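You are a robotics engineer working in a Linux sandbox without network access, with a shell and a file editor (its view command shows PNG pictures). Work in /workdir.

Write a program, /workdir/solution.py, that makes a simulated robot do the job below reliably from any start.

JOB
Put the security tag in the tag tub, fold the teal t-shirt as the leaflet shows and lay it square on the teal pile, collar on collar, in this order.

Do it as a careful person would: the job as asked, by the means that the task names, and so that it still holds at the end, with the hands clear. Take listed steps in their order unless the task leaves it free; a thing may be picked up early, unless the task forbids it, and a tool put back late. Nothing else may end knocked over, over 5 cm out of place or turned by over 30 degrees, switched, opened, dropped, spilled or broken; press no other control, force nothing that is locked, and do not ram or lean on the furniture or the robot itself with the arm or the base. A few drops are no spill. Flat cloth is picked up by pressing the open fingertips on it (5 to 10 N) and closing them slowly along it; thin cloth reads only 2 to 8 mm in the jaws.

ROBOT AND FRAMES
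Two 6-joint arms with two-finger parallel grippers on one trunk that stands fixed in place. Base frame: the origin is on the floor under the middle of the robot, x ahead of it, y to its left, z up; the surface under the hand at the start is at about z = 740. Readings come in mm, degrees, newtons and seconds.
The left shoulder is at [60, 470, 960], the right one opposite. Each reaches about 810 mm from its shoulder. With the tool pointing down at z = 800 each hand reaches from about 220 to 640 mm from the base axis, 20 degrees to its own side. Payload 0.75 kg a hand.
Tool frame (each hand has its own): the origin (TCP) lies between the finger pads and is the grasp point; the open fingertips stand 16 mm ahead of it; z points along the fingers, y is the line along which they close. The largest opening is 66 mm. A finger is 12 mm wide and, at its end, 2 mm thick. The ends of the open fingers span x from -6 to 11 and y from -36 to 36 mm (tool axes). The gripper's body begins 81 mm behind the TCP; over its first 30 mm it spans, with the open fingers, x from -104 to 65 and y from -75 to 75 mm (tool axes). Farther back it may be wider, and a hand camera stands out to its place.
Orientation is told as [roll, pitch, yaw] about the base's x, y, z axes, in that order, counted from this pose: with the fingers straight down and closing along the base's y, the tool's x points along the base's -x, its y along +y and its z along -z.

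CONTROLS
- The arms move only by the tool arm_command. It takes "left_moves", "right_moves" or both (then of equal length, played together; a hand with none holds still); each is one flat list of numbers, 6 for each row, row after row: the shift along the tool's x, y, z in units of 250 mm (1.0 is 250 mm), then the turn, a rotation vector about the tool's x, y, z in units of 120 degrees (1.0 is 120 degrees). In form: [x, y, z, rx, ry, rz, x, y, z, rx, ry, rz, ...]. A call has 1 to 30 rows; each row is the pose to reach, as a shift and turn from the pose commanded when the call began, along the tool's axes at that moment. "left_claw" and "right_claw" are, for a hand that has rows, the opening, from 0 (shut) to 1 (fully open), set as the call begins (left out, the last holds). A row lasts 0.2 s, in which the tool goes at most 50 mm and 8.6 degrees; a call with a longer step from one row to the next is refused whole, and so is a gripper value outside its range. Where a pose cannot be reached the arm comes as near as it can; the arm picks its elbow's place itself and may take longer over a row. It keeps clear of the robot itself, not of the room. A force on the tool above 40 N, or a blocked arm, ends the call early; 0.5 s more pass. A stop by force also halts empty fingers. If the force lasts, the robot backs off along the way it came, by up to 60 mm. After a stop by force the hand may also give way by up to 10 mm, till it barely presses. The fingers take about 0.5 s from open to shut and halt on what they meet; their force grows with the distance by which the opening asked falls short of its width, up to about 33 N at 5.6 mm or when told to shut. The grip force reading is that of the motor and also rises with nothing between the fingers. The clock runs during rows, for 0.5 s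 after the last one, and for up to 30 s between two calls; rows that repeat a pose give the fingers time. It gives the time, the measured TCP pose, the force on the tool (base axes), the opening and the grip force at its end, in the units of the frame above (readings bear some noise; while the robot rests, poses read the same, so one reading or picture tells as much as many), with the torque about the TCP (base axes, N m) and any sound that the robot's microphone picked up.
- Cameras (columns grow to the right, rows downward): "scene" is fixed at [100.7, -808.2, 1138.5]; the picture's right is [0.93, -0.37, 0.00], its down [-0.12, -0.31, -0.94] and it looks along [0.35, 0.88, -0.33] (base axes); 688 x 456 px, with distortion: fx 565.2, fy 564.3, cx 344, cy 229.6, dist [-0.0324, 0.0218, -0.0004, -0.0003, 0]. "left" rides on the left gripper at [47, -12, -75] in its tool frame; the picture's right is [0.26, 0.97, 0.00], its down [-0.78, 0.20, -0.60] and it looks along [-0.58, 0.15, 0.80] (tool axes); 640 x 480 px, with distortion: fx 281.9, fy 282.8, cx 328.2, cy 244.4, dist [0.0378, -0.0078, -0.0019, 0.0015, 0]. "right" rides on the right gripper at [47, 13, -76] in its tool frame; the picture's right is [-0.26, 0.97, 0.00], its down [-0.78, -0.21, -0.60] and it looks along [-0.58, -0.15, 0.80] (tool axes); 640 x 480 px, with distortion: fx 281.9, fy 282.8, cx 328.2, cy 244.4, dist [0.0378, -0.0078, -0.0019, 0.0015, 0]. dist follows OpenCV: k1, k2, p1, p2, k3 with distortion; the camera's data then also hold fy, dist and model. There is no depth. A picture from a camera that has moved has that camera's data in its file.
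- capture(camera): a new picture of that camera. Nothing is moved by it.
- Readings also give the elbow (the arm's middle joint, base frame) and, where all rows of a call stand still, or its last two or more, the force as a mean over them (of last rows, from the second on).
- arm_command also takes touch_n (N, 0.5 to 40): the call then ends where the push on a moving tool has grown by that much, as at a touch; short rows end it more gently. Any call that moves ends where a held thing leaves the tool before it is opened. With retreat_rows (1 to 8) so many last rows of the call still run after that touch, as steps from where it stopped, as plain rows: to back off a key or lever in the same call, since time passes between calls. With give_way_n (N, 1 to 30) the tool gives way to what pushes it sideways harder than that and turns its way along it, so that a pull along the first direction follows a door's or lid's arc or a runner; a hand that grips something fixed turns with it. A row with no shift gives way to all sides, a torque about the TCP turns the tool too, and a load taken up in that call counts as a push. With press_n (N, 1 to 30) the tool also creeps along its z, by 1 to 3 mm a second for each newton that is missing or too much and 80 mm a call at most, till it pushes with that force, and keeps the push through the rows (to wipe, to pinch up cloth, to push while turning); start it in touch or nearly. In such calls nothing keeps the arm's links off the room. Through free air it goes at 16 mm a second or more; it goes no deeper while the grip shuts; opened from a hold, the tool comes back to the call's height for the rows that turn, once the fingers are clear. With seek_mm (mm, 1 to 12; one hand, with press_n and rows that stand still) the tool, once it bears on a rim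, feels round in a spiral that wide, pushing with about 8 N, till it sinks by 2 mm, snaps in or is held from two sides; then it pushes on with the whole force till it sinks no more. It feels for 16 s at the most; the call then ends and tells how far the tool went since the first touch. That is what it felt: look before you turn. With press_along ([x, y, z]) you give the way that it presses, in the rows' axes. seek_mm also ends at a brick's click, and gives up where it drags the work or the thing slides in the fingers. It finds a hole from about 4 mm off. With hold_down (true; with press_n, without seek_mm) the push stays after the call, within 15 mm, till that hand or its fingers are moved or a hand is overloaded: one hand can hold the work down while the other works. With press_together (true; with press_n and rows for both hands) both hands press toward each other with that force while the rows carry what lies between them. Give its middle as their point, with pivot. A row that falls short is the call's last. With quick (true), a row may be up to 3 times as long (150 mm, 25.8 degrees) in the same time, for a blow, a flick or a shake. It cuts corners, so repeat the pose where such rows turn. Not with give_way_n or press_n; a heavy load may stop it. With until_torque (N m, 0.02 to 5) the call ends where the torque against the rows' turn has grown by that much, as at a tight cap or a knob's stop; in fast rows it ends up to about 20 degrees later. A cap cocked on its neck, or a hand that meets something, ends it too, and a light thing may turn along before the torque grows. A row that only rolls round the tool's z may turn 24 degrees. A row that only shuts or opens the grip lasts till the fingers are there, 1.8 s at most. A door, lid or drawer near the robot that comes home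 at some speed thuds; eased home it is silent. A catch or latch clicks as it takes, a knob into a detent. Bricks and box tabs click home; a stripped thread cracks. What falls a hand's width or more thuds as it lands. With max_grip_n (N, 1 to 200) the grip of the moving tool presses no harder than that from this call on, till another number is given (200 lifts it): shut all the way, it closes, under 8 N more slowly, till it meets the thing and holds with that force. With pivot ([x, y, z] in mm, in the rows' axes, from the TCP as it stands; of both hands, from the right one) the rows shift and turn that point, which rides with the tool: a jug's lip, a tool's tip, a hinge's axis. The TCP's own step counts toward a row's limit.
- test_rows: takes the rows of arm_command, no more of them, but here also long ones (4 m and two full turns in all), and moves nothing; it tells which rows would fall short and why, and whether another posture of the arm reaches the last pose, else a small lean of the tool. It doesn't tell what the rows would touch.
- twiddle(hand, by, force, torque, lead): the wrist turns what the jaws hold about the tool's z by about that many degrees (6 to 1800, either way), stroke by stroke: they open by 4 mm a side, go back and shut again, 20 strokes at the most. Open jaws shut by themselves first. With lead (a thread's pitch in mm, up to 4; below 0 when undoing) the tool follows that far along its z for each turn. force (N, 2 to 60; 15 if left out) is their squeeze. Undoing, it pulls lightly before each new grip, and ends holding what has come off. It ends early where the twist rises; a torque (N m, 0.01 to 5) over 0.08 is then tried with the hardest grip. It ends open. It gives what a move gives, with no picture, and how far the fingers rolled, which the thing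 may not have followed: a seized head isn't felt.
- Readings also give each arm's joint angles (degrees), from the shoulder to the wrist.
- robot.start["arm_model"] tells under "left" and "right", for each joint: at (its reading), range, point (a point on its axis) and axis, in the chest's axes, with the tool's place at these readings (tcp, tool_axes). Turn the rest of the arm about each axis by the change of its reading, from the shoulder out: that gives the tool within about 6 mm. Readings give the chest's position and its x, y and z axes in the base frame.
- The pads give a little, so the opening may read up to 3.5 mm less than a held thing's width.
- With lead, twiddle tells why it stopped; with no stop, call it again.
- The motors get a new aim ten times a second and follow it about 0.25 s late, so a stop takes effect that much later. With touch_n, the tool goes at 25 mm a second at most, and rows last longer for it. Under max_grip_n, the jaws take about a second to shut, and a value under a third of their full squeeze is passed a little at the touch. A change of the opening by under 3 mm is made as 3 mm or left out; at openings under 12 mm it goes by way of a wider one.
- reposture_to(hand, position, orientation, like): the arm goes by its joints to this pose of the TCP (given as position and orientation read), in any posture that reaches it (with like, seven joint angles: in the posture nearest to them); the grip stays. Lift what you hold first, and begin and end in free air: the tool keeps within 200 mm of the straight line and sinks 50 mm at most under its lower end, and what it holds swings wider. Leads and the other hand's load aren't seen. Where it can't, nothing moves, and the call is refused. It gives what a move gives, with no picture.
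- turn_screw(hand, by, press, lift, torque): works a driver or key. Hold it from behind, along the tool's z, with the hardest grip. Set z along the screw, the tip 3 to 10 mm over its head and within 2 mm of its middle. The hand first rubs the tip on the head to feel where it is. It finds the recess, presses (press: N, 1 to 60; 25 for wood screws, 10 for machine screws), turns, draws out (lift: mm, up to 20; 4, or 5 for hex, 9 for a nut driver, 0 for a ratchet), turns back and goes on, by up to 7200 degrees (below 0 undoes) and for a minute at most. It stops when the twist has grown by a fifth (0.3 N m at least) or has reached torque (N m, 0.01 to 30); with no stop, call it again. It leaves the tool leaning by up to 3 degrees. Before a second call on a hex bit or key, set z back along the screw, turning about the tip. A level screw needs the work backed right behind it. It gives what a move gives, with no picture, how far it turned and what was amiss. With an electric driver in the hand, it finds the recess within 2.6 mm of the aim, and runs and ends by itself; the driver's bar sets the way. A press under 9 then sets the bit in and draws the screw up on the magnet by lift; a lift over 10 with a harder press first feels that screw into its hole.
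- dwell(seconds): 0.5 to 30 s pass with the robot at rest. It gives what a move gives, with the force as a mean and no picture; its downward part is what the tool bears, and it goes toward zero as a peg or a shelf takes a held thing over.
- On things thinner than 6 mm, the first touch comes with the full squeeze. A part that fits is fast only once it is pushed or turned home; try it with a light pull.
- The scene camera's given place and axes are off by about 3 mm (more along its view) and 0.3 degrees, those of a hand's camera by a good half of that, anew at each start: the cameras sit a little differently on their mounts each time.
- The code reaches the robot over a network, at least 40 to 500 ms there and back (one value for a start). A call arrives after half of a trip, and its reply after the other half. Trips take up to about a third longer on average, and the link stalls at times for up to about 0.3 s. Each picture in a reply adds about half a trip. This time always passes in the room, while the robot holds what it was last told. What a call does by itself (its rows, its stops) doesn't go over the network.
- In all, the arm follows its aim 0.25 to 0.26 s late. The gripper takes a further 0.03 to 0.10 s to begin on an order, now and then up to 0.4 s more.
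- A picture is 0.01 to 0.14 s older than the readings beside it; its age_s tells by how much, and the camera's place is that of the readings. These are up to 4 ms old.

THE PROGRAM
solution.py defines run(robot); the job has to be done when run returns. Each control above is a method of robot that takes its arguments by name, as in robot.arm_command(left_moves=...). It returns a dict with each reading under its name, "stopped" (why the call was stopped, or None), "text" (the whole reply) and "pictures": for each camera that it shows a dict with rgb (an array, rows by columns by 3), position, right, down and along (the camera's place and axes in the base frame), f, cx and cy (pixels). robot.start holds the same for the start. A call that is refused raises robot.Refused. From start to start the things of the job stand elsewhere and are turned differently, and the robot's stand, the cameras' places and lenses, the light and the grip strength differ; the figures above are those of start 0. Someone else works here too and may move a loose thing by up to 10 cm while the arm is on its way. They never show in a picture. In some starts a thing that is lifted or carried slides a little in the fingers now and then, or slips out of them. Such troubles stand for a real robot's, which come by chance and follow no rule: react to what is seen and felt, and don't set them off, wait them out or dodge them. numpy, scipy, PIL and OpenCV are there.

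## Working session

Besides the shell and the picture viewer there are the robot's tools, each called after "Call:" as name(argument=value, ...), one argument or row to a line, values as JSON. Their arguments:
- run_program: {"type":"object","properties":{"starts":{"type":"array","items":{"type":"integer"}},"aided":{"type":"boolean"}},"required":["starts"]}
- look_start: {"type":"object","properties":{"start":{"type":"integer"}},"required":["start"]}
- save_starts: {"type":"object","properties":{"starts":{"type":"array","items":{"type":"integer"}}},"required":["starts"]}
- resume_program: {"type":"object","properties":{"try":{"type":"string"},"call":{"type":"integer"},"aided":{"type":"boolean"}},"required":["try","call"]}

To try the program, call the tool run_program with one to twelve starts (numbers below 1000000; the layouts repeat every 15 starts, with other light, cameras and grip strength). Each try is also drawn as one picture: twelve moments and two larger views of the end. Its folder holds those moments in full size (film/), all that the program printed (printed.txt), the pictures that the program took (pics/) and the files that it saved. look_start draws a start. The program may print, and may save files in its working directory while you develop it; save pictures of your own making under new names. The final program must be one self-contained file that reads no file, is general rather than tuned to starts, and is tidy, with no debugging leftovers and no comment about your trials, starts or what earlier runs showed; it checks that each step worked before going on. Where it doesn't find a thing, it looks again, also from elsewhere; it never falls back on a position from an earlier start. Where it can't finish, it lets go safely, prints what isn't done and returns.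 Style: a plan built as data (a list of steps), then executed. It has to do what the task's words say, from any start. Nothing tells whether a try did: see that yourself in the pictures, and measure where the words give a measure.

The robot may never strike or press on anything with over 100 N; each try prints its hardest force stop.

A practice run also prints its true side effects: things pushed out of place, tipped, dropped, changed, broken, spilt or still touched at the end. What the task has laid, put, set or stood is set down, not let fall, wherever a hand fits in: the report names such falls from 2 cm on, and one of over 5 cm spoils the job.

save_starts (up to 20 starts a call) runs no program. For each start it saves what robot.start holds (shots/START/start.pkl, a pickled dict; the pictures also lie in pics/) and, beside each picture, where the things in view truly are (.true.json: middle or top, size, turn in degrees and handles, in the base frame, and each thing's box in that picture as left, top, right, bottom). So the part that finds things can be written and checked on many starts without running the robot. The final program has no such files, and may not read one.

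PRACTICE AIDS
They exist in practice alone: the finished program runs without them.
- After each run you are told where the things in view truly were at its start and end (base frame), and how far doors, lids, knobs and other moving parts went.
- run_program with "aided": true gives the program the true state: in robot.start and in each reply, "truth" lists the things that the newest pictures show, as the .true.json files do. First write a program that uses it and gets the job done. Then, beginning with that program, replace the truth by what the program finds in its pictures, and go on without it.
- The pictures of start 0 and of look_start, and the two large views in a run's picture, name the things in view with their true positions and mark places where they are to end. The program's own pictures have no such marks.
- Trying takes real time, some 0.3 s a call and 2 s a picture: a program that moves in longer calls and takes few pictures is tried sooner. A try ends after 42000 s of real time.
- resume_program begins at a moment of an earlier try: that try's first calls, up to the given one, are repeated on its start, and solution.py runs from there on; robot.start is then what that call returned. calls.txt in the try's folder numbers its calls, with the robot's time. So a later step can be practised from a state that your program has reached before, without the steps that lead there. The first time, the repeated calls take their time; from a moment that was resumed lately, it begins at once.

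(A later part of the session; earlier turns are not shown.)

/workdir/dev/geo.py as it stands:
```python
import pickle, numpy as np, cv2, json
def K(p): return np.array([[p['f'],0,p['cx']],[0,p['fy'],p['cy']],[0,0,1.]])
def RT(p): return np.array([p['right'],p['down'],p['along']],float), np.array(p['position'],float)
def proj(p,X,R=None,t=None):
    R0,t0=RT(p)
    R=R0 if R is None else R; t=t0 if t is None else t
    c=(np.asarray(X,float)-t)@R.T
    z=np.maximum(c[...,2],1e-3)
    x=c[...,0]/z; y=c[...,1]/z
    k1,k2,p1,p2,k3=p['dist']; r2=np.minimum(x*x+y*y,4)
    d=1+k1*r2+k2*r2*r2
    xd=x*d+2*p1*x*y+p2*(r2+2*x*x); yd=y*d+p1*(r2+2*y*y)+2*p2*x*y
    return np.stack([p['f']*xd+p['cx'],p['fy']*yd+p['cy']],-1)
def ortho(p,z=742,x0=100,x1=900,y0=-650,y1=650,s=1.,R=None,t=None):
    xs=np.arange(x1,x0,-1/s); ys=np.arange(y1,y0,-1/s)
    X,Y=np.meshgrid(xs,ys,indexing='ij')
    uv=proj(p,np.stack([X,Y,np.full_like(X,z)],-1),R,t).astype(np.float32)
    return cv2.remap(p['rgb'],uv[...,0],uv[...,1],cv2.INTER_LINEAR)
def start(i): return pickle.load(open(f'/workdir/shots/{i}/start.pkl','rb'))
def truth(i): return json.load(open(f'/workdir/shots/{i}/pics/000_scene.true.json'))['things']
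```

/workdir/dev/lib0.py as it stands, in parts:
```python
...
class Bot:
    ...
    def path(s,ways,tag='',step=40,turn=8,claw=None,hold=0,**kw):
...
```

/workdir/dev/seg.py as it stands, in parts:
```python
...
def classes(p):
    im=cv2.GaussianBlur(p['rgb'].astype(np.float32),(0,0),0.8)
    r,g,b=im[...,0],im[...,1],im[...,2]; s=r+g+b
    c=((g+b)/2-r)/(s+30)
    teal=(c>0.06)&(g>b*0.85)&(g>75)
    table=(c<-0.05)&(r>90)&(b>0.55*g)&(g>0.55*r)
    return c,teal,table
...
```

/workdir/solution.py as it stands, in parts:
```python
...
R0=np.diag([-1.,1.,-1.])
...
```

```bash
cd /workdir; cat > dev/col.py <<'E'
import sys; sys.path.insert(0,'dev')
from geo import *; from seg import *
np.set_printoptions(precision=2,suppress=True,linewidth=200)
ims=[]
for st in range(15):
    S=start(st); T=truth(st)
    for c,p in S['pictures'].items():
        cc,teal,table=classes(p); im=p['rgb'].astype(float)
        tb=np.median(im[table],0); tl=np.median(im[teal],0)
        r,g,b=im[...,0],im[...,1],im[...,2]
        ye=(b<0.5*g)&(g>0.68*r)&(r>100)
        if c!='right' or st%3==0: print(st,c[0],tb,tl,np.log(tl/tb),ye.sum(),np.log(np.median(im[ye],0)/tb) if ye.sum()>200 else '')
    ims.append(cv2.resize(S['pictures']['scene']['rgb'][:,:,::-1],(400,265),interpolation=cv2.INTER_AREA))
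ims.append(ims[0]*0)
cv2.imwrite('dev/z.png',np.vstack([np.hstack(ims[i:i+4]) for i in range(0,16,4)]))
E
python dev/col.py
```

```text
0 s [198. 154. 123.] [115. 178. 183.] [-0.54  0.14  0.4 ] 14993 [ 0.18  0.2  -1.01]
0 r [193. 149. 121.] [ 83. 157. 163.] [-0.84  0.05  0.3 ] 6619 [ 0.11  0.11 -0.75]
0 l [211. 162. 125.] [ 89. 176. 181.] [-0.86  0.08  0.37] 0 
1 s [178. 137. 113.] [ 99. 149. 152.] [-0.59  0.08  0.3 ] 9613 [ 0.17  0.14 -0.76]
1 l [210. 158. 125.] [ 88. 171. 178.] [-0.87  0.08  0.35] 0 
2 s [170. 135. 104.] [ 74. 142. 109.] [-0.83  0.05  0.05] 11610 [ 0.16  0.18 -0.93]
2 l [185. 145. 109.] [ 79. 165. 169.] [-0.85  0.13  0.44] 0 
3 s [162. 125.  97.] [ 83. 140. 143.] [-0.67  0.11  0.39] 13929 [ 0.22  0.23 -0.96]
3 r [162. 123.  98.] [ 68. 133. 137.] [-0.87  0.08  0.34] 6924 [ 0.24  0.24 -0.49]
3 l [168. 125.  94.] [ 69. 137. 140.] [-0.89  0.09  0.4 ] 0 
4 s [149. 129. 110.] [ 77. 141. 153.] [-0.66  0.09  0.33] 12088 [ 0.25  0.23 -0.71]
4 l [184. 144. 112.] [ 74. 158. 165.] [-0.91  0.09  0.39] 0 
5 s [158. 122.  95.] [ 83. 136. 139.] [-0.64  0.11  0.38] 12980 [ 0.22  0.23 -1.03]
5 l [168. 128.  98.] [ 70. 145. 151.] [-0.88  0.12  0.43] 0 
6 s [154. 123.  97.] [ 85. 140. 145.] [-0.59  0.13  0.4 ] 13224 [ 0.22  0.24 -0.91]
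6 r [162. 121.  93.] [ 67. 128. 128.] [-0.88  0.06  0.32] 12107 [ 0.25  0.25 -0.47]
6 l [174. 134.  99.] [ 68. 144. 145.] [-0.94  0.07  0.38] 0 
7 s [142. 111.  90.] [ 76. 131. 142.] [-0.63  0.17  0.46] 15922 [ 0.23  0.25 -0.97]
7 l [161. 122.  99.] [ 63. 133. 146.] [-0.94  0.09  0.39] 0 
8 s [158. 120.  96.] [ 75. 132. 131.] [-0.75  0.1   0.31] 14226 [ 0.25  0.28 -0.8 ]
8 l [182. 135. 107.] [ 77. 154. 163.] [-0.86  0.13  0.42] 0 
9 s [165. 123.  94.] [ 60. 124.  92.] [-1.01  0.01 -0.02] 3778 [ 0.2   0.24 -0.88]
9 r [154. 116.  92.] [ 62. 124. 127.] [-0.91  0.07  0.32] 7893 [ 0.24  0.24 -0.63]
9 l [172. 131.  99.] [ 71. 148. 151.] [-0.88  0.12  0.42] 0 
10 s [150. 120. 102.] [ 76. 124. 128.] [-0.68  0.03  0.23] 9879 [ 0.19  0.18 -0.65]
10 l [169. 130. 104.] [ 70. 146. 157.] [-0.88  0.12  0.41] 0 
11 s [134. 103.  87.] [ 67. 108. 111.] [-0.69  0.05  0.24] 5763 [ 0.09  0.08 -0.8 ]
11 l [165. 120.  93.] [ 65. 129. 135.] [-0.93  0.07  0.37] 0 
12 s [189. 148. 127.] [ 90. 155. 165.] [-0.74  0.05  0.26] 7354 [ 0.23  0.24 -0.7 ]
12 r [213. 169. 144.] [ 90. 179. 195.] [-0.86  0.06  0.3 ] 9503 [ 0.09  0.05 -1.06]
12 l [203. 157. 124.] [ 89. 179. 190.] [-0.82  0.13  0.43] 0 
13 s [190. 143. 108.] [101. 159. 160.] [-0.63  0.11  0.39] 11638 [ 0.19  0.21 -1.02]
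13 l [206. 154. 115.] [ 87. 175. 176.] [-0.86  0.13  0.43] 0 
14 s [135. 102.  83.] [ 65. 117. 120.] [-0.73  0.14  0.37] 11001 [ 0.32  0.33 -0.66]
14 l [166. 126.  97.] [ 66. 137. 143.] [-0.92  0.08  0.39] 0 
```

View /workdir/dev/z.png

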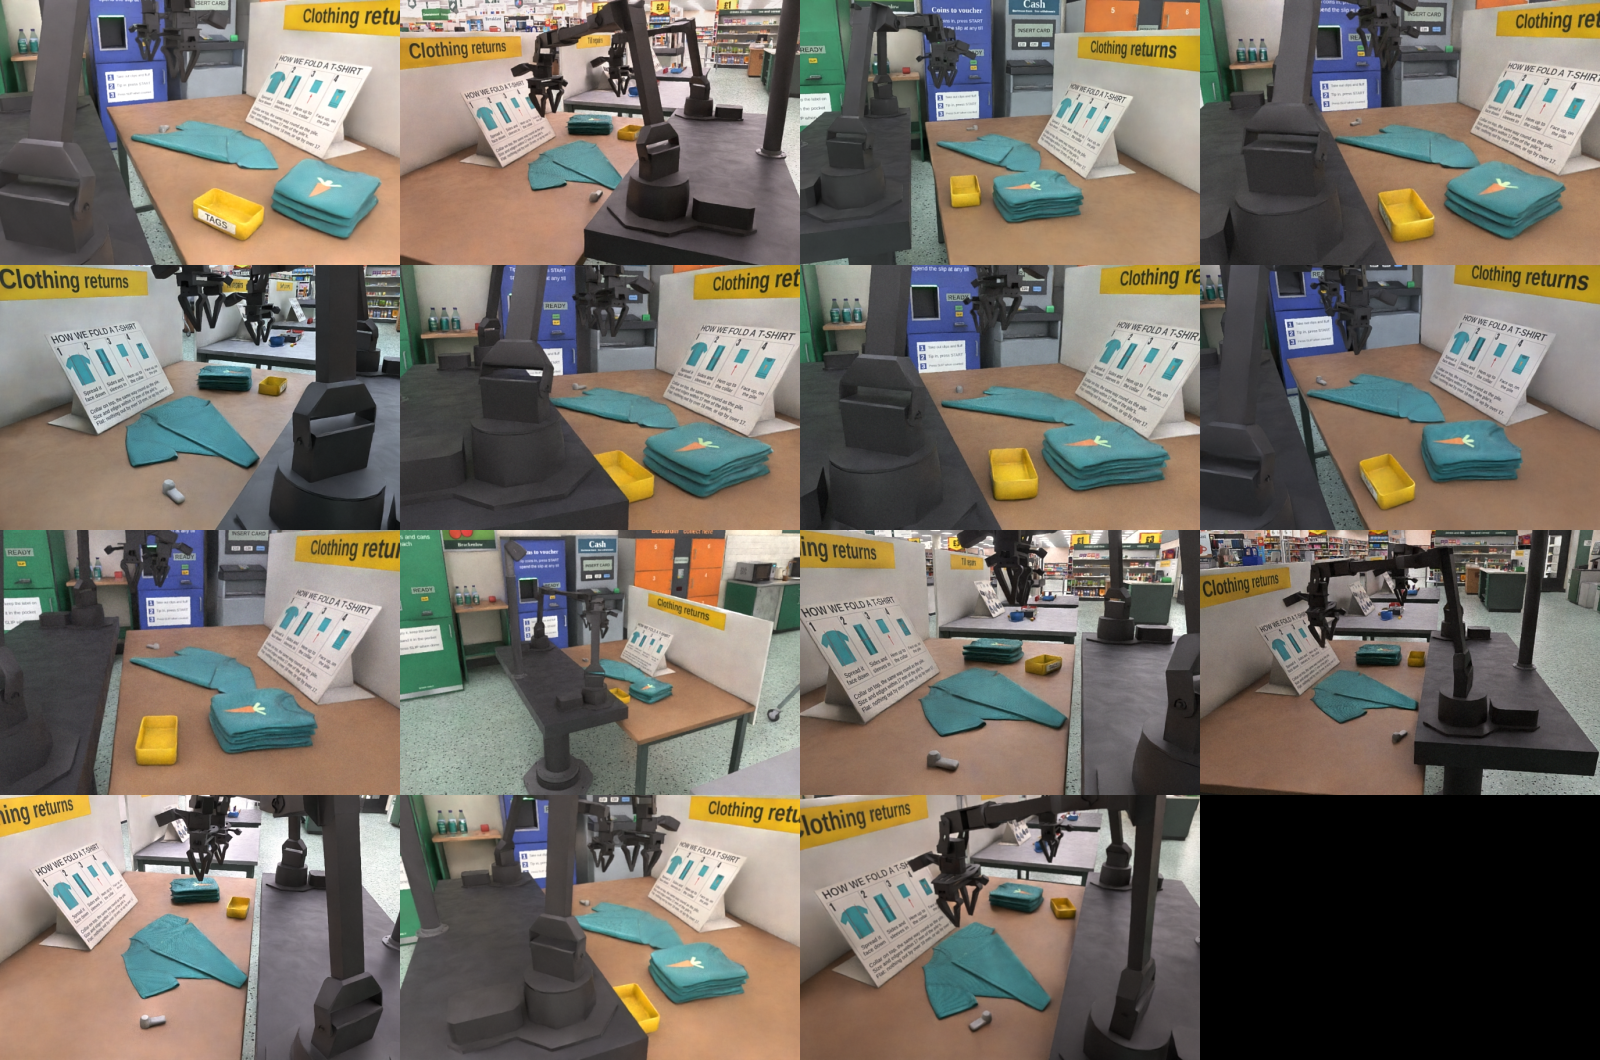

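```bash
cd /workdir; cat > dev/p0.py <<'E'
"""Puts the security tag in its tub, folds the teal t-shirt and lays it on the teal pile."""
import cv2
import numpy as np

SIDES = ("left", "right")
TABLE = 740.0


class Trouble(Exception):
    """A step did not work."""
E
cat > dev/p1.py <<'E'


# ---------------------------------------------------------------- geometry

def rotation(vector):
    """Matrix of a rotation vector given in degrees."""
    return cv2.Rodrigues(np.radians(np.asarray(vector, float)))[0]


def rotation_vector(matrix):
    return np.degrees(cv2.Rodrigues(matrix)[0].ravel())


def about_y(angle):
    return rotation([0, angle, 0])


def about_z(angle):
    return rotation([0, 0, angle])


def heading(angle):
    return np.array([np.cos(np.radians(angle)), np.sin(np.radians(angle))])


def bearing(vector):
    return np.degrees(np.arctan2(vector[1], vector[0]))


def wrap(angle, middle=0.0, period=360.0):
    """The equivalent of an angle that is nearest to middle."""
    return (angle - middle + period / 2) % period - period / 2 + middle


def placed(points, pose):
    """Points of a thing's own frame, with the thing at pose (x, y, turn)."""
    points = np.array(points, float)
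    points[..., :2] = points[..., :2] @ about_z(pose[2])[:2, :2].T + pose[:2]
    return points


# ---------------------------------------------------------------- arms

DOWN = np.diag([-1.0, 1.0, -1.0])
UPPER_ARM, FOREARM, HAND, FINGERTIP, OPENING = 305.9, 300.0, 200.0, 16.0, 66.0
JOINT_FRICTION = np.array([0.2, 0.5, 0.5, 0.1, 0.15, 0.27])  # degrees that each joint trails by


def way(xy, z, yaw, lean=(0.0, 0.0)):
    """A waypoint: fingertips, yaw, and the degrees that the fingers lean toward x and y."""
    return np.array([xy[0], xy[1], z, yaw, lean[0], lean[1]], float)


def raised(point, by):
    return point + [0, 0, by, 0, 0, 0]


class Arm:
    """Kinematics of one arm, and what has been learnt about its errors."""

    def __init__(self, side, reading):
        self.side = side
        self.shoulder = np.array([60.0, 470.0 if side == "left" else -470.0, 960.0])
        self.offsets = np.zeros(6)  # true joint angles less those read
        self.play = np.zeros(6)  # from -1 to 1: the way that each joint last moved
        self.trim = np.zeros(6)  # shift and turn added to every command
        self.command = self.read(reading)
        self.aim = self.waypoint(reading)
        self.angles = self.joints(*self.command)

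    def read(self, reading):
        roll, pitch, yaw = reading[self.side + "_orientation"]
        axes = about_z(yaw) @ about_y(pitch) @ rotation([roll, 0, 0]) @ DOWN
        return np.array(reading[self.side + "_position"], float), axes

    def joints(self, position, axes):
        wrist = position - HAND * axes[:, 2] - self.shoulder
        span = np.linalg.norm(wrist)
        slope = np.arctan2(np.hypot(*wrist[:2]), wrist[2])
        corner = [np.arccos(min(1.0, (a * a + span * span - b * b) / (2 * a * span)))
                  for a, b in ((UPPER_ARM, FOREARM), (FOREARM, UPPER_ARM))]
        upper, fore = np.degrees([slope - corner[0], slope + corner[1]])
        m = (about_z(bearing(wrist)) @ about_y(fore)).T @ axes
        return np.array([bearing(wrist), upper, fore - upper, bearing(m[:2, 2]),
                         np.degrees(np.arccos(np.clip(m[2, 2], -1, 1))), bearing([-m[2, 0], m[2, 1]])])

    def pose(self, q):
        upper = about_z(q[0]) @ about_y(q[1])
        fore = upper @ about_y(q[2])
        axes = fore @ about_z(q[3]) @ about_y(q[4]) @ about_z(q[5])
        return self.shoulder + UPPER_ARM * upper[:, 2] + FOREARM * fore[:, 2] + HAND * axes[:, 2], axes

    def waypoint(self, reading):
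        """Where the fingertips truly are."""
        position, axes = self.pose(self.joints(*self.read(reading)) + self.offsets)
        fingers = axes[:, 2]
        lean = heading(bearing(fingers)) * np.degrees(np.arccos(np.clip(-fingers[2], -1, 1)))
        upright = rotation([-lean[1], lean[0], 0]) @ axes
        tip = position + FINGERTIP * fingers
        yaw = wrap(bearing(-upright[:2, 0]), bearing(tip - self.shoulder))
        return way(tip, tip[2], yaw, lean)

    def angles_at(self, point):
        """Joint readings that put the fingertips at a waypoint."""
        axes = rotation([point[5], -point[4], 0]) @ about_z(point[3]) @ DOWN
        return self.joints(point[:3] - FINGERTIP * axes[:, 2], axes) - self.offsets

    def reaches(self, point):
        q = self.angles_at(point)
        return q[1] < 78 and 14 < q[2] < 160 and abs(q[4]) < 122 and abs(q[5]) < 170

    def within_reach(self, point, direction=None):
        """The waypoint with the least lean added, outward if not told, that the arm needs."""
        if self.reaches(point):
            return point
        if direction is None:
            direction = bearing(point[:3] - self.shoulder)
        lean = np.r_[0, 0, 0, 0, heading(direction)]
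        enough = next((t for t in range(6, 61, 6) if self.reaches(point + t * lean)), None)
        if enough is None:
            raise Trouble(f"the {self.side} hand cannot reach {point[:3].round()}")
        for step in (3.0, 1.5, 0.75, 0.4):
            if self.reaches(point + (enough - step) * lean):
                enough -= step
        return point + enough * lean

    def lead(self, point):
        """The pose to command next so that the arm, for all its friction, gets to a waypoint."""
        q = self.angles_at(self.within_reach(point))
        self.play = np.clip(self.play + (q - self.angles) / 0.15, -1, 1)
        self.angles = q
        position, axes = self.pose(q + JOINT_FRICTION * self.play)
        return position + self.trim[:3], rotation(self.trim[3:]) @ axes

    def rows(self, points):
        """Rows of one call through the waypoints."""
        position, axes = self.command
        poses = [self.lead(point) for point in points]
        self.command, self.aim = poses[-1], points[-1]
        return [float(value) for p, a in poses
                for value in np.r_[axes.T @ (p - position) / 250, rotation_vector(axes.T @ a) / 120]]

    def miss(self, reading):
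        """Shift and turn from where the hand rests to where it should."""
        (position, axes), (wanted, wanted_axes) = self.read(reading), self.pose(self.angles)
        return np.r_[wanted - position, rotation_vector(wanted_axes @ axes.T)]

    def resume(self, reading):
        """Takes the place where a call left the hand as the one that was commanded."""
        self.aim = self.waypoint(reading)
        self.angles = self.joints(*self.read(reading))
        self.command = self.lead(self.aim)


class Hands:
    """Moves both arms through waypoints."""

    def __init__(self, robot):
        self.robot = robot
        self.reading = dict(robot.start)
        self.arms = {side: Arm(side, robot.start) for side in SIDES}

    def aim(self, side):
        return self.arms[side].aim.copy()

    def width(self, side):
        return self.reading[side + "_grip_width"]

    def send(self, paths, opening=None, **options):
        for side, points in paths.items():
            options[side + "_moves"] = self.arms[side].rows(points)
            if opening is not None:
                options[side + "_claw"] = opening / OPENING
        reply = self.robot.arm_command(**options)
        self.reading.update(reply)
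        cut_short = reply["stopped"] or ("out of reach" in reply["text"] and "a pose is out of reach")
        if cut_short or "press_n" in options:
            for side in paths:
                self.arms[side].resume(reply)
        if cut_short:
            raise Trouble(f"a move ended early: {cut_short}")

    def spaced(self, routes, step):
        """Cuts routes of equally many waypoints into rows of at most step mm and 7 degrees."""
        routes = {side: np.array([self.arms[side].aim, *points]) for side, points in routes.items()}
        legs = len(next(iter(routes.values()))) - 1
        knots, fine = np.arange(legs + 1), np.linspace(0, legs, max(8 * legs, 32) + 1)

        def along(side, places):
            return np.array([np.interp(places, knots, column) for column in routes[side].T]).T

        cost = np.full(len(fine) - 1, 1e-3)
        for side in routes:
            change = np.diff([self.arms[side].within_reach(p) for p in along(side, fine)], axis=0)
            cost = np.max([cost, np.linalg.norm(change[:, :3], axis=1) / step,
                           np.linalg.norm(change[:, 3:], axis=1) / 6.5], axis=0)
        total = np.r_[0, np.cumsum(cost)]
        places = np.interp(np.linspace(0, total[-1], int(np.ceil(total[-1])) + 1)[1:], total, fine)
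        return {side: along(side, places) for side in routes}

    def follow(self, routes, step=38.0, opening=None, **options):
        paths = self.spaced(routes, step)
        count = len(next(iter(paths.values())))
        for first in range(0, count, 30):
            self.send({side: path[first:first + 30] for side, path in paths.items()}, opening, **options)

    def go(self, targets, **options):
        self.follow({side: [point] for side, point in targets.items()}, **options)

    def stay(self, sides, rows=1, **options):
        self.send({side: [self.aim(side)] * rows for side in sides}, **options)

    def settle(self, sides):
        """In free air: adds what the hands miss their aims by to the commands that follow."""
        for side in sides:
            self.arms[side].trim += self.arms[side].miss(self.reading)
E
cat > dev/spy.py <<'E'


import pickle, time
np.set_printoptions(precision=1, suppress=True, linewidth=200)
LOG = []
def note(*a):
    with open('notes.txt', 'a') as f: print(*a, file=f)
class Spy:
    def __init__(s, robot):
        s.r = robot; s.start = robot.start; s.Refused = robot.Refused; s.hands = None; s.n = 0; s.t0 = time.time()
        LOG.append(dict(call='start', **robot.start))
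    def __getattr__(s, name):
        def f(**kw):
            rep = getattr(s.r, name)(**kw); s.n += 1
            d = dict(call=name, n=s.n, args={k: v for k, v in kw.items() if 'moves' not in k}, **rep); LOG.append(d)
            if name == 'arm_command':
                for h in SIDES:
                    if h + '_moves' in kw and s.hands:
                        a = s.hands.arms[h]; m = a.miss(rep); d[h + '_dbg'] = dict(angles=a.angles.copy(), play=a.play.copy(), trim=a.trim.copy(), aim=a.aim.copy(), offsets=a.offsets.copy())
                        note(f"{s.n:3d} t={rep['time']:.1f} w={time.time()-s.t0:.0f} {h[0]} n={len(kw[h+'_moves'])//6} at={a.waypoint(rep)} miss={m[:3]} F={np.array(rep[h+'_ft_force'])} g={rep[h+'_grip_width']} gf={rep[h+'_finger_force']} {str(rep['stopped'])[:90] if rep['stopped'] else ''}")
            else: note(f"{s.n:3d} {name} {kw if name!='test_rows' else ''}")
            for t in rep.get('truth', []):
                if t['name'] == 'teal t-shirt' and name == 'capture' and kw['camera'] == 'scene': note('    SHIRT', t.get('own_corners'), 'neck', t.get('neck'), 'top', t.get('top_z'), 'open', t.get('lies_open'))
            return rep
        return f
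    def save(s):
        for d in LOG:
            for p in d.get('pictures', {}).values():
                if not isinstance(p['rgb'], bytes): p['rgb'] = cv2.imencode('.png', p['rgb'])[1].tobytes()
        pickle.dump(LOG, open('log.pkl', 'wb'))
E
cat > dev/e4.py <<'E'
def run(robot):
    robot = Spy(robot); H = robot.hands = Hands(robot)
    def look(l, r):
        H.go({'left': l, 'right': r})
        for c in SIDES: robot.capture(camera=c)
    try:
        look(way((260, 200), 1115, 0), way((260, -260), 1115, 0))
        look(way((400, 330), 1100, -80), way((400, -330), 1100, 80))
        look(way((430, 200), 980, -90), way((380, -150), 1000, 20))
        look(way((330, 300), 950, 20), way((400, -200), 1050, -60))
        look(way((450, 250), 900, -40), way((420, -400), 1000, 0))
        look(way((300, 250), 1000, -90), way((400, -150), 950, 90))
        H.go({'left': way((580, 160), 800, -70), 'right': way((550, -110), 850, 20)})
        for c in SIDES: robot.capture(camera=c)
        H.go({'left': way((400, 220), 1050, -85), 'right': way((400, -100), 1100, -40)})
        H.go({'left': way((225, 250), 1183, -90), 'right': way((225, -85), 1275, -90)})
        robot.capture(camera='scene')
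        H.go({'left': way((560, 250), 850, -90), 'right': way((600, -85), 880, -90)})
        robot.capture(camera='scene')
    finally: robot.save()
E
cat dev/p0.py dev/p1.py dev/spy.py dev/e4.py > solution.py
cat > dev/fake.py <<'E'
"""kinematic stand-in for dry runs"""
import sys,pickle,numpy as np,importlib.util,os,time
spec=importlib.util.spec_from_file_location('sol','/workdir/solution.py'); S=importlib.util.module_from_spec(spec); spec.loader.exec_module(S)
class Fake:
    class Refused(Exception): pass
    def __init__(s,st):
        s.start=pickle.load(open(f'/workdir/shots/{st}/start.pkl','rb'))
        import json; s.start['truth']=json.load(open(f'/workdir/shots/{st}/pics/000_scene.true.json'))['things']
        s.st={k:v for k,v in s.start.items() if k!='pictures'}; s.st.update(stopped=None,text=''); s.arms={h:S.Arm(h,s.start) for h in S.SIDES}
    def arm_command(s,**kw):
        from scipy.spatial.transform import Rotation as Rot
        for h,a in s.arms.items():
            if h+'_moves' not in kw: continue
            rows=np.array(kw[h+'_moves']).reshape(-1,6); p0,R0=a.command; lp,lR=p0,R0
            for r in rows:
                p=p0+R0@r[:3]*250; R=R0@S.rotation(r[3:]*120)
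                d,t=np.linalg.norm(p-lp),np.linalg.norm(S.rotation_vector(R@lR.T))
                if d>50 or t>8.6: print('STEP',h,d,t,p)
                q=a.joints(p,R)
                if q[1]>81 or q[4]>125 or q[4]<12 or abs(q[3])>85: print('JOINT',h,q.round(),p.round())
                lp,lR=p,R
            a.command=(p,R); p,R=a.pose(a.joints(p,R)-S.JOINT_FRICTION*s.H().arms[h].play)
            s.st[h+'_position']=list(p); s.st[h+'_orientation']=list(Rot.from_matrix(R@S.DOWN).as_euler('xyz',degrees=True))
            if h+'_claw' in kw: s.st[h+'_grip_width']=max(4.5,kw[h+'_claw']*66)
        s.st['time']+=len(rows)*.2+.8
        return dict(s.st)
    def H(s):
        import gc
        if not hasattr(s,'_h'): s._h=[o for o in gc.get_objects() if isinstance(o,S.Hands)][-1]
        return s._h
    def capture(s,camera): return dict(text='',pictures={camera:dict(s.start['pictures'][camera])},truth=s.start['truth'])
if __name__=='__main__':
    os.makedirs('/tmp/fk',exist_ok=True); os.chdir('/tmp/fk')
    for st in sys.argv[1:]:
        open('notes.txt','w'); t=time.time(); S.run(Fake(int(st))); print(st,'cpu',round(time.time()-t,1))
E
python dev/fake.py 0; cut -c1-150 /tmp/fk/notes.txt | grep -v capture
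```

```text
0 cpu 1.0
  1 t=2.0 w=1 l n=6 at=[ 260.  200. 1115.   -0.   -0.    0.] miss=[-0. -0.  0.] F=[-1.2 -0.1  0.4] g=66.0 gf=0.0 
  1 t=2.0 w=1 r n=6 at=[ 260. -260. 1115.    0.   -0.   -0.] miss=[-0. -0.  0.] F=[-0.6  0.9  0.3] g=66.0 gf=0.1 
  4 t=5.4 w=1 l n=13 at=[ 400.  330. 1100.  -80.   -0.    0.] miss=[0. 0. 0.] F=[-1.2 -0.1  0.4] g=66.0 gf=0.0 
  4 t=5.4 w=1 r n=13 at=[ 400. -330. 1100.   80.   -0.   -0.] miss=[ 0. -0.  0.] F=[-0.6  0.9  0.3] g=66.0 gf=0.1 
  7 t=8.2 w=1 l n=10 at=[430. 200. 980. -90.  -0.   0.] miss=[ 0. -0.  0.] F=[-1.2 -0.1  0.4] g=66.0 gf=0.0 
  7 t=8.2 w=1 r n=10 at=[ 380. -150. 1000.   20.   -0.   -0.] miss=[0. 0. 0.] F=[-0.6  0.9  0.3] g=66.0 gf=0.1 
 10 t=12.4 w=1 l n=17 at=[330. 300. 950.  20.  -0.   0.] miss=[ 0. -0. -0.] F=[-1.2 -0.1  0.4] g=66.0 gf=0.0 
 10 t=12.4 w=1 r n=17 at=[ 400. -200. 1050.  -60.   -0.   -0.] miss=[ 0. -0.  0.] F=[-0.6  0.9  0.3] g=66.0 gf=0.1 
 13 t=15.2 w=1 l n=10 at=[450. 250. 900. -40.  -0.   0.] miss=[ 0. -0.  0.] F=[-1.2 -0.1  0.4] g=66.0 gf=0.0 
 13 t=15.2 w=1 r n=10 at=[ 420. -400. 1000.    0.   -0.   -0.] miss=[ 0.  0. -0.] F=[-0.6  0.9  0.3] g=66.0 gf=0.1 
 16 t=18.8 w=1 l n=14 at=[ 300.  250. 1000.  -90.   -0.    0.] miss=[ 0. -0. -0.] F=[-1.2 -0.1  0.4] g=66.0 gf=0.0 
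 16 t=18.8 w=1 r n=14 at=[ 400. -150.  950.   90.   -0.   -0.] miss=[0. 0. 0.] F=[-0.6  0.9  0.3] g=66.0 gf=0.1 
 19 t=21.8 w=1 l n=11 at=[580.  160.  800.  -70.    1.6  -0.9] miss=[ 0. -0.  0.] F=[-1.2 -0.1  0.4] g=66.0 gf=0.0 
 19 t=21.8 w=1 r n=11 at=[ 550.  -110.   850.    20.     3.6    2.7] miss=[0. 0. 0.] F=[-0.6  0.9  0.3] g=66.0 gf=0.1 
 22 t=24.6 w=1 l n=10 at=[ 400.  220. 1050.  -85.   -0.    0.] miss=[ 0. -0.  0.] F=[-1.2 -0.1  0.4] g=66.0 gf=0.0 
 22 t=24.6 w=1 r n=10 at=[ 400.  -100.  1100.   -40.     3.3    3.6] miss=[ 0. -0.  0.] F=[-0.6  0.9  0.3] g=66.0 gf=0.1 
 23 t=27.2 w=1 l n=9 at=[ 225.  250. 1183.  -90.   -0.    0.] miss=[-0.  0. -0.] F=[-1.2 -0.1  0.4] g=66.0 gf=0.0 
 23 t=27.2 w=1 r n=9 at=[ 225.   -85.  1275.   -90.    10.6   24.8] miss=[-0. -0.  0.] F=[-0.6  0.9  0.3] g=66.0 gf=0.1 
    SHIRT [[294.0, 305.0, 745.0], [593.0, 162.0, 747.0], [618.0, -115.0, 743.0], [543.0, 382.0, 741.0]] neck [666.0, 147.0, 742.0] top 758.0 open 0.75
 25 t=31.0 w=1 l n=15 at=[560. 250. 850. -90.  -0.   0.] miss=[ 0. -0.  0.] F=[-1.2 -0.1  0.4] g=66.0 gf=0.0 
 25 t=31.0 w=1 r n=15 at=[600.  -85.  880.  -90.   16.5  11.8] miss=[0. 0. 0.] F=[-0.6  0.9  0.3] g=66.0 gf=0.1 
    SHIRT [[294.0, 305.0, 745.0], [593.0, 162.0, 747.0], [618.0, -115.0, 743.0], [543.0, 382.0, 741.0]] neck [666.0, 147.0, 742.0] top 758.0 open 0.75
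```

Call:
run_program(
  starts=[0,1,2,3,5,6,7,8,10,12,13,14],
  aided=true,
)

```text
start 0: the program ran to its end; ended at 38 s after 26 calls; force stops 0; side effects: none; picture: runs/005_start0/film.png
truly, at the start (base frame, mm): security tag middle [411.0, 321.0, 751.0], turned -129.0 degrees; tag tub top [371.0, -288.0, 744.0], turned -61.0 degrees; teal t-shirt middle [501.0, 142.0, 744.0], its own corners (two of the hem, then the upper outer ends) [[294.0, 305.0, 745.0], [593.0, 162.0, 747.0], [618.0, -115.0, 743.0], [543.0, 382.0, 741.0]], the middle of its top edge [666.0, 147.0, 742.0], 75% lying open; tag tub middle [371.0, -288.0, 760.0], turned -61.0 degrees; folded teal t-shirt middle [610.0, -310.0, 792.0], turned -62.0 degrees; folded teal t-shirt middle [612.0, -307.0, 771.0], turned -61.0 degrees; folded teal t-shirt middle [611.0, -316.0, 750.0], turned -64.0 degrees
truly, at the end (base frame, mm): security tag middle [411.0, 321.0, 751.0], turned -129.0 degrees; teal t-shirt middle [501.0, 142.0, 744.0], its own corners (two of the hem, then the upper outer ends) [[294.0, 305.0, 745.0], [593.0, 162.0, 747.0], [618.0, -115.0, 743.0], [543.0, 382.0, 741.0]], the middle of its top edge [666.0, 147.0, 742.0], 75% lying open; folded teal t-shirt middle [610.0, -310.0, 792.0], turned -62.0 degrees; folded teal t-shirt middle [612.0, -307.0, 771.0], turned -61.0 degrees; folded teal t-shirt middle [611.0, -316.0, 750.0], turned -64.0 degrees; folding leaflet middle [851.0, 96.0, 873.0], turned -87.0 degrees; tag tub middle [371.0, -288.0, 760.0], turned -61.0 degrees

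start 1: the program ran to its end; ended at 44 s after 26 calls; force stops 0; side effects: none; picture: runs/005_start1/film.png
truly, at the start (base frame, mm): security tag middle [270.0, 297.0, 751.0], turned 86.0 degrees; tag tub top [343.0, -331.0, 744.0], turned -99.0 degrees; teal t-shirt middle [430.0, 76.0, 744.0], its own corners (two of the hem, then the upper outer ends) [[225.0, 241.0, 746.0], [522.0, 95.0, 747.0], [544.0, -182.0, 743.0], [474.0, 316.0, 741.0]], the middle of its top edge [596.0, 79.0, 742.0], 75% lying open; tag tub middle [343.0, -331.0, 760.0], turned -99.0 degrees; folded teal t-shirt middle [566.0, -370.0, 792.0], turned -75.0 degrees; folded teal t-shirt middle [571.0, -362.0, 771.0], turned -74.0 degrees; folded teal t-shirt middle [568.0, -368.0, 750.0], turned -76.0 degrees; folding leaflet middle [762.0, -4.0, 873.0], turned -89.0 degrees
truly, at the end (base frame, mm): security tag middle [270.0, 297.0, 751.0], turned 86.0 degrees; teal t-shirt middle [430.0, 76.0, 744.0], its own corners (two of the hem, then the upper outer ends) [[225.0, 241.0, 746.0], [522.0, 95.0, 747.0], [544.0, -182.0, 743.0], [474.0, 316.0, 741.0]], the middle of its top edge [596.0, 79.0, 742.0], 75% lying open; folding leaflet middle [762.0, -4.0, 873.0], turned -89.0 degrees; folded teal t-shirt middle [566.0, -370.0, 792.0], turned -75.0 degrees; folded teal t-shirt middle [571.0, -362.0, 771.0], turned -74.0 degrees; folded teal t-shirt middle [568.0, -368.0, 750.0], turned -76.0 degrees; tag tub middle [343.0, -331.0, 760.0], turned -99.0 degrees

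start 2: the program ran to its end; ended at 32 s after 26 calls; force stops 0; side effects: none; picture: runs/005_start2/film.png
truly, at the start (base frame, mm): security tag middle [474.0, 412.0, 751.0], turned 11.0 degrees; tag tub top [327.0, -330.0, 744.0], turned -95.0 degrees; teal t-shirt middle [499.0, 60.0, 744.0], its own corners (two of the hem, then the upper outer ends) [[304.0, 239.0, 746.0], [592.0, 73.0, 747.0], [595.0, -205.0, 742.0], [559.0, 297.0, 741.0]], the middle of its top edge [664.0, 52.0, 742.0], 75% lying open; tag tub middle [327.0, -330.0, 760.0], turned -95.0 degrees
truly, at the end (base frame, mm): security tag middle [474.0, 412.0, 751.0], turned 11.0 degrees; teal t-shirt middle [499.0, 60.0, 744.0], its own corners (two of the hem, then the upper outer ends) [[304.0, 239.0, 746.0], [592.0, 73.0, 747.0], [595.0, -205.0, 742.0], [559.0, 297.0, 741.0]], the middle of its top edge [664.0, 52.0, 742.0], 75% lying open; folding leaflet middle [811.0, -94.0, 873.0], turned -88.0 degrees; folded teal t-shirt middle [515.0, -421.0, 792.0], turned -88.0 degrees; folded teal t-shirt middle [522.0, -413.0, 771.0], turned -87.0 degrees; folded teal t-shirt middle [517.0, -422.0, 750.0], turned -89.0 degrees; tag tub middle [327.0, -330.0, 760.0], turned -95.0 degrees

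start 3: the program ran to its end; ended at 36 s after 26 calls; force stops 0; side effects: none; picture: runs/005_start3/film.png
truly, at the start (base frame, mm): security tag middle [327.0, 425.0, 751.0], turned 36.0 degrees; tag tub top [269.0, -329.0, 744.0], turned -92.0 degrees; teal t-shirt middle [442.0, 114.0, 744.0], its own corners (two of the hem, then the upper outer ends) [[229.0, 269.0, 746.0], [533.0, 138.0, 747.0], [569.0, -137.0, 743.0], [474.0, 356.0, 741.0]], the middle of its top edge [607.0, 126.0, 742.0], 75% lying open; tag tub middle [269.0, -329.0, 760.0], turned -92.0 degrees; folded teal t-shirt middle [500.0, -337.0, 792.0], turned -68.0 degrees
truly, at the end (base frame, mm): security tag middle [327.0, 425.0, 751.0], turned 36.0 degrees; tag tub top [269.0, -329.0, 744.0], turned -92.0 degrees; teal t-shirt middle [442.0, 114.0, 744.0], its own corners (two of the hem, then the upper outer ends) [[229.0, 269.0, 746.0], [533.0, 138.0, 747.0], [569.0, -137.0, 743.0], [474.0, 356.0, 741.0]], the middle of its top edge [607.0, 126.0, 742.0], 75% lying open; folding leaflet middle [815.0, -40.0, 873.0], turned -87.0 degrees; folded teal t-shirt middle [500.0, -337.0, 792.0], turned -68.0 degrees; folded teal t-shirt middle [503.0, -334.0, 771.0], turned -67.0 degrees; folded teal t-shirt middle [501.0, -340.0, 750.0], turned -69.0 degrees; tag tub middle [269.0, -329.0, 760.0], turned -92.0 degrees

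start 5: the program ran to its end; ended at 43 s after 26 calls; force stops 0; side effects: none; picture: runs/005_start5/film.png
truly, at the start (base frame, mm): security tag middle [388.0, 349.0, 751.0], turned -172.0 degrees; tag tub top [242.0, -412.0, 744.0], turned -84.0 degrees; teal t-shirt middle [414.0, 80.0, 744.0], its own corners (two of the hem, then the upper outer ends) [[212.0, 250.0, 746.0], [506.0, 97.0, 747.0], [522.0, -181.0, 743.0], [463.0, 318.0, 741.0]], the middle of its top edge [579.0, 79.0, 742.0], 75% lying open; folded teal t-shirt middle [447.0, -402.0, 792.0], turned -76.0 degrees; folded teal t-shirt middle [452.0, -393.0, 771.0], turned -75.0 degrees; folded teal t-shirt middle [449.0, -399.0, 750.0], turned -77.0 degrees; tag tub middle [242.0, -412.0, 760.0], turned -84.0 degrees; folding leaflet middle [738.0, -92.0, 873.0], turned -89.0 degrees
truly, at the end (base frame, mm): security tag middle [388.0, 349.0, 751.0], turned -172.0 degrees; tag tub top [242.0, -412.0, 744.0], turned -84.0 degrees; teal t-shirt middle [414.0, 80.0, 744.0], its own corners (two of the hem, then the upper outer ends) [[212.0, 250.0, 746.0], [506.0, 97.0, 747.0], [522.0, -181.0, 743.0], [463.0, 318.0, 741.0]], the middle of its top edge [579.0, 79.0, 742.0], 75% lying open; folding leaflet middle [738.0, -92.0, 873.0], turned -89.0 degrees; folded teal t-shirt middle [447.0, -402.0, 792.0], turned -76.0 degrees; folded teal t-shirt middle [452.0, -393.0, 771.0], turned -75.0 degrees; folded teal t-shirt middle [449.0, -399.0, 750.0], turned -77.0 degrees

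start 6: the program ran to its end; ended at 32 s after 26 calls; force stops 0; side effects: none; picture: runs/005_start6/film.png
truly, at the start (base frame, mm): security tag middle [329.0, 346.0, 751.0], turned -101.0 degrees; tag tub top [282.0, -323.0, 744.0], turned -103.0 degrees; teal t-shirt middle [478.0, 105.0, 744.0], its own corners (two of the hem, then the upper outer ends) [[244.0, 227.0, 746.0], [564.0, 141.0, 747.0], [640.0, -126.0, 743.0], [474.0, 349.0, 741.0]], the middle of its top edge [639.0, 140.0, 742.0], 75% lying open; tag tub middle [282.0, -323.0, 760.0], turned -103.0 degrees; folded teal t-shirt middle [491.0, -322.0, 792.0], turned -93.0 degrees; folded teal t-shirt middle [497.0, -319.0, 771.0], turned -92.0 degrees; folded teal t-shirt middle [491.0, -327.0, 750.0], turned -94.0 degrees
truly, at the end (base frame, mm): security tag middle [329.0, 346.0, 751.0], turned -101.0 degrees; tag tub top [282.0, -323.0, 744.0], turned -103.0 degrees; teal t-shirt middle [478.0, 105.0, 744.0], its own corners (two of the hem, then the upper outer ends) [[244.0, 227.0, 746.0], [564.0, 141.0, 747.0], [640.0, -126.0, 743.0], [474.0, 349.0, 741.0]], the middle of its top edge [639.0, 140.0, 742.0], 75% lying open; folding leaflet middle [791.0, -53.0, 873.0], turned -96.0 degrees; folded teal t-shirt middle [491.0, -322.0, 792.0], turned -93.0 degrees; folded teal t-shirt middle [497.0, -319.0, 771.0], turned -92.0 degrees; folded teal t-shirt middle [491.0, -327.0, 750.0], turned -94.0 degrees; tag tub middle [282.0, -323.0, 760.0], turned -103.0 degrees

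start 7: the program ran to its end; ended at 38 s after 26 calls; force stops 0; side effects: none; picture: runs/005_start7/film.png
truly, at the start (base frame, mm): security tag middle [335.0, 352.0, 751.0], turned 105.0 degrees; tag tub top [326.0, -330.0, 744.0], turned -89.0 degrees; teal t-shirt middle [489.0, 132.0, 744.0], its own corners (two of the hem, then the upper outer ends) [[277.0, 289.0, 746.0], [581.0, 155.0, 747.0], [613.0, -121.0, 742.0], [524.0, 374.0, 741.0]], the middle of its top edge [654.0, 142.0, 742.0], 75% lying open; tag tub middle [326.0, -330.0, 760.0], turned -89.0 degrees; folded teal t-shirt middle [558.0, -319.0, 792.0], turned -107.0 degrees; folded teal t-shirt middle [563.0, -319.0, 771.0], turned -106.0 degrees; folded teal t-shirt middle [556.0, -321.0, 750.0], turned -109.0 degrees
truly, at the end (base frame, mm): tag tub top [326.0, -330.0, 744.0], turned -89.0 degrees; teal t-shirt middle [489.0, 132.0, 744.0], its own corners (two of the hem, then the upper outer ends) [[277.0, 289.0, 746.0], [581.0, 155.0, 747.0], [613.0, -121.0, 742.0], [524.0, 374.0, 741.0]], the middle of its top edge [654.0, 142.0, 742.0], 75% lying open; folded teal t-shirt middle [558.0, -319.0, 792.0], turned -107.0 degrees; folded teal t-shirt middle [563.0, -319.0, 771.0], turned -106.0 degrees; folding leaflet middle [842.0, -14.0, 873.0], turned -87.0 degrees; folded teal t-shirt middle [556.0, -321.0, 750.0], turned -109.0 degrees; tag tub middle [326.0, -330.0, 760.0], turned -89.0 degrees

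start 8: the program ran to its end; ended at 32 s after 26 calls; force stops 0; side effects: none; picture: runs/005_start8/film.png
truly, at the start (base frame, mm): security tag middle [323.0, 376.0, 751.0], turned -35.0 degrees; tag tub top [300.0, -336.0, 744.0], turned -99.0 degrees; teal t-shirt middle [462.0, 107.0, 744.0], its own corners (two of the hem, then the upper outer ends) [[244.0, 255.0, 745.0], [553.0, 133.0, 747.0], [597.0, -142.0, 743.0], [487.0, 349.0, 741.0]], the middle of its top edge [627.0, 123.0, 742.0], 75% lying open; tag tub middle [300.0, -336.0, 760.0], turned -99.0 degrees; folded teal t-shirt middle [545.0, -309.0, 792.0], turned -88.0 degrees
truly, at the end (base frame, mm): security tag middle [323.0, 376.0, 751.0], turned -35.0 degrees; tag tub top [300.0, -336.0, 744.0], turned -99.0 degrees; teal t-shirt middle [462.0, 107.0, 744.0], its own corners (two of the hem, then the upper outer ends) [[244.0, 255.0, 745.0], [553.0, 133.0, 747.0], [597.0, -142.0, 743.0], [487.0, 349.0, 741.0]], the middle of its top edge [627.0, 123.0, 742.0], 75% lying open; folding leaflet middle [826.0, -16.0, 873.0], turned -88.0 degrees; folded teal t-shirt middle [545.0, -309.0, 792.0], turned -88.0 degrees; folded teal t-shirt middle [552.0, -302.0, 771.0], turned -87.0 degrees; folded teal t-shirt middle [546.0, -310.0, 750.0], turned -90.0 degrees; tag tub middle [300.0, -336.0, 760.0], turned -99.0 degrees

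start 10: the program ran to its end; ended at 33 s after 26 calls; force stops 0; side effects: none; picture: runs/005_start10/film.png
truly, at the start (base frame, mm): security tag middle [419.0, 319.0, 751.0], turned -7.0 degrees; tag tub top [305.0, -334.0, 744.0], turned -117.0 degrees; teal t-shirt middle [434.0, -29.0, 744.0], its own corners (two of the hem, then the upper outer ends) [[224.0, 129.0, 746.0], [526.0, -6.0, 747.0], [557.0, -283.0, 743.0], [470.0, 212.0, 741.0]], the middle of its top edge [600.0, -20.0, 742.0], 75% lying open; tag tub middle [305.0, -334.0, 760.0], turned -117.0 degrees; folded teal t-shirt middle [526.0, -467.0, 792.0], turned -96.0 degrees; folded teal t-shirt middle [532.0, -466.0, 771.0], turned -94.0 degrees; folded teal t-shirt middle [525.0, -474.0, 750.0], turned -97.0 degrees
truly, at the end (base frame, mm): security tag middle [419.0, 319.0, 751.0], turned -7.0 degrees; teal t-shirt middle [434.0, -29.0, 744.0], its own corners (two of the hem, then the upper outer ends) [[224.0, 129.0, 746.0], [526.0, -6.0, 747.0], [557.0, -283.0, 743.0], [470.0, 212.0, 741.0]], the middle of its top edge [600.0, -20.0, 742.0], 75% lying open; folding leaflet middle [748.0, -9.0, 873.0], turned -91.0 degrees; folded teal t-shirt middle [526.0, -467.0, 792.0], turned -96.0 degrees; folded teal t-shirt middle [532.0, -466.0, 771.0], turned -94.0 degrees; tag tub middle [305.0, -334.0, 760.0], turned -117.0 degrees; folded teal t-shirt middle [525.0, -474.0, 750.0], turned -97.0 degrees

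start 12: the program ran to its end; ended at 36 s after 26 calls; force stops 0; side effects: none; picture: runs/005_start12/film.png
truly, at the start (base frame, mm): security tag middle [410.0, 323.0, 751.0], turned 26.0 degrees; tag tub top [264.0, -344.0, 744.0], turned -95.0 degrees; teal t-shirt middle [431.0, 1.0, 744.0], its own corners (two of the hem, then the upper outer ends) [[221.0, 162.0, 745.0], [522.0, 23.0, 747.0], [551.0, -254.0, 743.0], [469.0, 242.0, 741.0]], the middle of its top edge [596.0, 8.0, 742.0], 75% lying open; tag tub middle [264.0, -344.0, 760.0], turned -95.0 degrees; folded teal t-shirt middle [482.0, -482.0, 792.0], turned -73.0 degrees; folded teal t-shirt middle [486.0, -475.0, 771.0], turned -72.0 degrees
truly, at the end (base frame, mm): security tag middle [410.0, 323.0, 751.0], turned 26.0 degrees; teal t-shirt middle [431.0, 1.0, 744.0], its own corners (two of the hem, then the upper outer ends) [[221.0, 162.0, 745.0], [522.0, 23.0, 747.0], [551.0, -254.0, 743.0], [469.0, 242.0, 741.0]], the middle of its top edge [596.0, 8.0, 742.0], 75% lying open; folding leaflet middle [805.0, -153.0, 873.0], turned -90.0 degrees; folded teal t-shirt middle [482.0, -482.0, 792.0], turned -73.0 degrees; folded teal t-shirt middle [486.0, -475.0, 771.0], turned -72.0 degrees; folded teal t-shirt middle [483.0, -481.0, 750.0], turned -75.0 degrees; tag tub middle [264.0, -344.0, 760.0], turned -95.0 degrees

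start 13: the program ran to its end; ended at 44 s after 26 calls; force stops 0; side effects: none; picture: runs/005_start13/film.png
truly, at the start (base frame, mm): security tag middle [369.0, 287.0, 751.0], turned -70.0 degrees; teal t-shirt middle [419.0, 25.0, 744.0], its own corners (two of the hem, then the upper outer ends) [[209.0, 185.0, 746.0], [510.0, 47.0, 747.0], [539.0, -230.0, 743.0], [457.0, 266.0, 741.0]], the middle of its top edge [584.0, 33.0, 742.0], 76% lying open; folded teal t-shirt middle [460.0, -386.0, 792.0], turned -95.0 degrees; folded teal t-shirt middle [465.0, -384.0, 771.0], turned -94.0 degrees; folded teal t-shirt middle [459.0, -392.0, 750.0], turned -97.0 degrees; tag tub middle [227.0, -449.0, 760.0], turned -94.0 degrees; folding leaflet middle [766.0, 49.0, 873.0], turned -94.0 degrees
truly, at the end (base frame, mm): teal t-shirt middle [419.0, 25.0, 744.0], its own corners (two of the hem, then the upper outer ends) [[209.0, 185.0, 746.0], [510.0, 47.0, 747.0], [539.0, -230.0, 743.0], [457.0, 266.0, 741.0]], the middle of its top edge [584.0, 33.0, 742.0], 76% lying open; folding leaflet middle [766.0, 49.0, 873.0], turned -94.0 degrees; folded teal t-shirt middle [460.0, -386.0, 792.0], turned -95.0 degrees; folded teal t-shirt middle [465.0, -384.0, 771.0], turned -94.0 degrees; folded teal t-shirt middle [459.0, -392.0, 750.0], turned -97.0 degrees

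start 14: the program ran to its end; ended at 44 s after 26 calls; force stops 0; side effects: none; picture: runs/005_start14/film.png
truly, at the start (base frame, mm): security tag middle [354.0, 405.0, 751.0], turned -120.0 degrees; tag tub top [256.0, -289.0, 744.0], turned -67.0 degrees; teal t-shirt middle [443.0, 178.0, 744.0], its own corners (two of the hem, then the upper outer ends) [[223.0, 324.0, 746.0], [533.0, 205.0, 747.0], [580.0, -69.0, 743.0], [465.0, 421.0, 741.0]], the middle of its top edge [608.0, 196.0, 742.0], 75% lying open; folding leaflet middle [742.0, 157.0, 873.0], turned -97.0 degrees; tag tub middle [256.0, -289.0, 760.0], turned -67.0 degrees; folded teal t-shirt middle [476.0, -328.0, 792.0], turned -98.0 degrees; folded teal t-shirt middle [482.0, -329.0, 771.0], turned -96.0 degrees
truly, at the end (base frame, mm): security tag middle [354.0, 405.0, 751.0], turned -120.0 degrees; teal t-shirt middle [443.0, 178.0, 744.0], its own corners (two of the hem, then the upper outer ends) [[223.0, 324.0, 746.0], [533.0, 205.0, 747.0], [580.0, -69.0, 743.0], [465.0, 421.0, 741.0]], the middle of its top edge [608.0, 196.0, 742.0], 75% lying open; folding leaflet middle [742.0, 157.0, 873.0], turned -97.0 degrees; folded teal t-shirt middle [476.0, -328.0, 792.0], turned -98.0 degrees; folded teal t-shirt middle [482.0, -329.0, 771.0], turned -96.0 degrees; folded teal t-shirt middle [475.0, -337.0, 750.0], turned -99.0 degrees; tag tub middle [256.0, -289.0, 760.0], turned -67.0 degrees
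```

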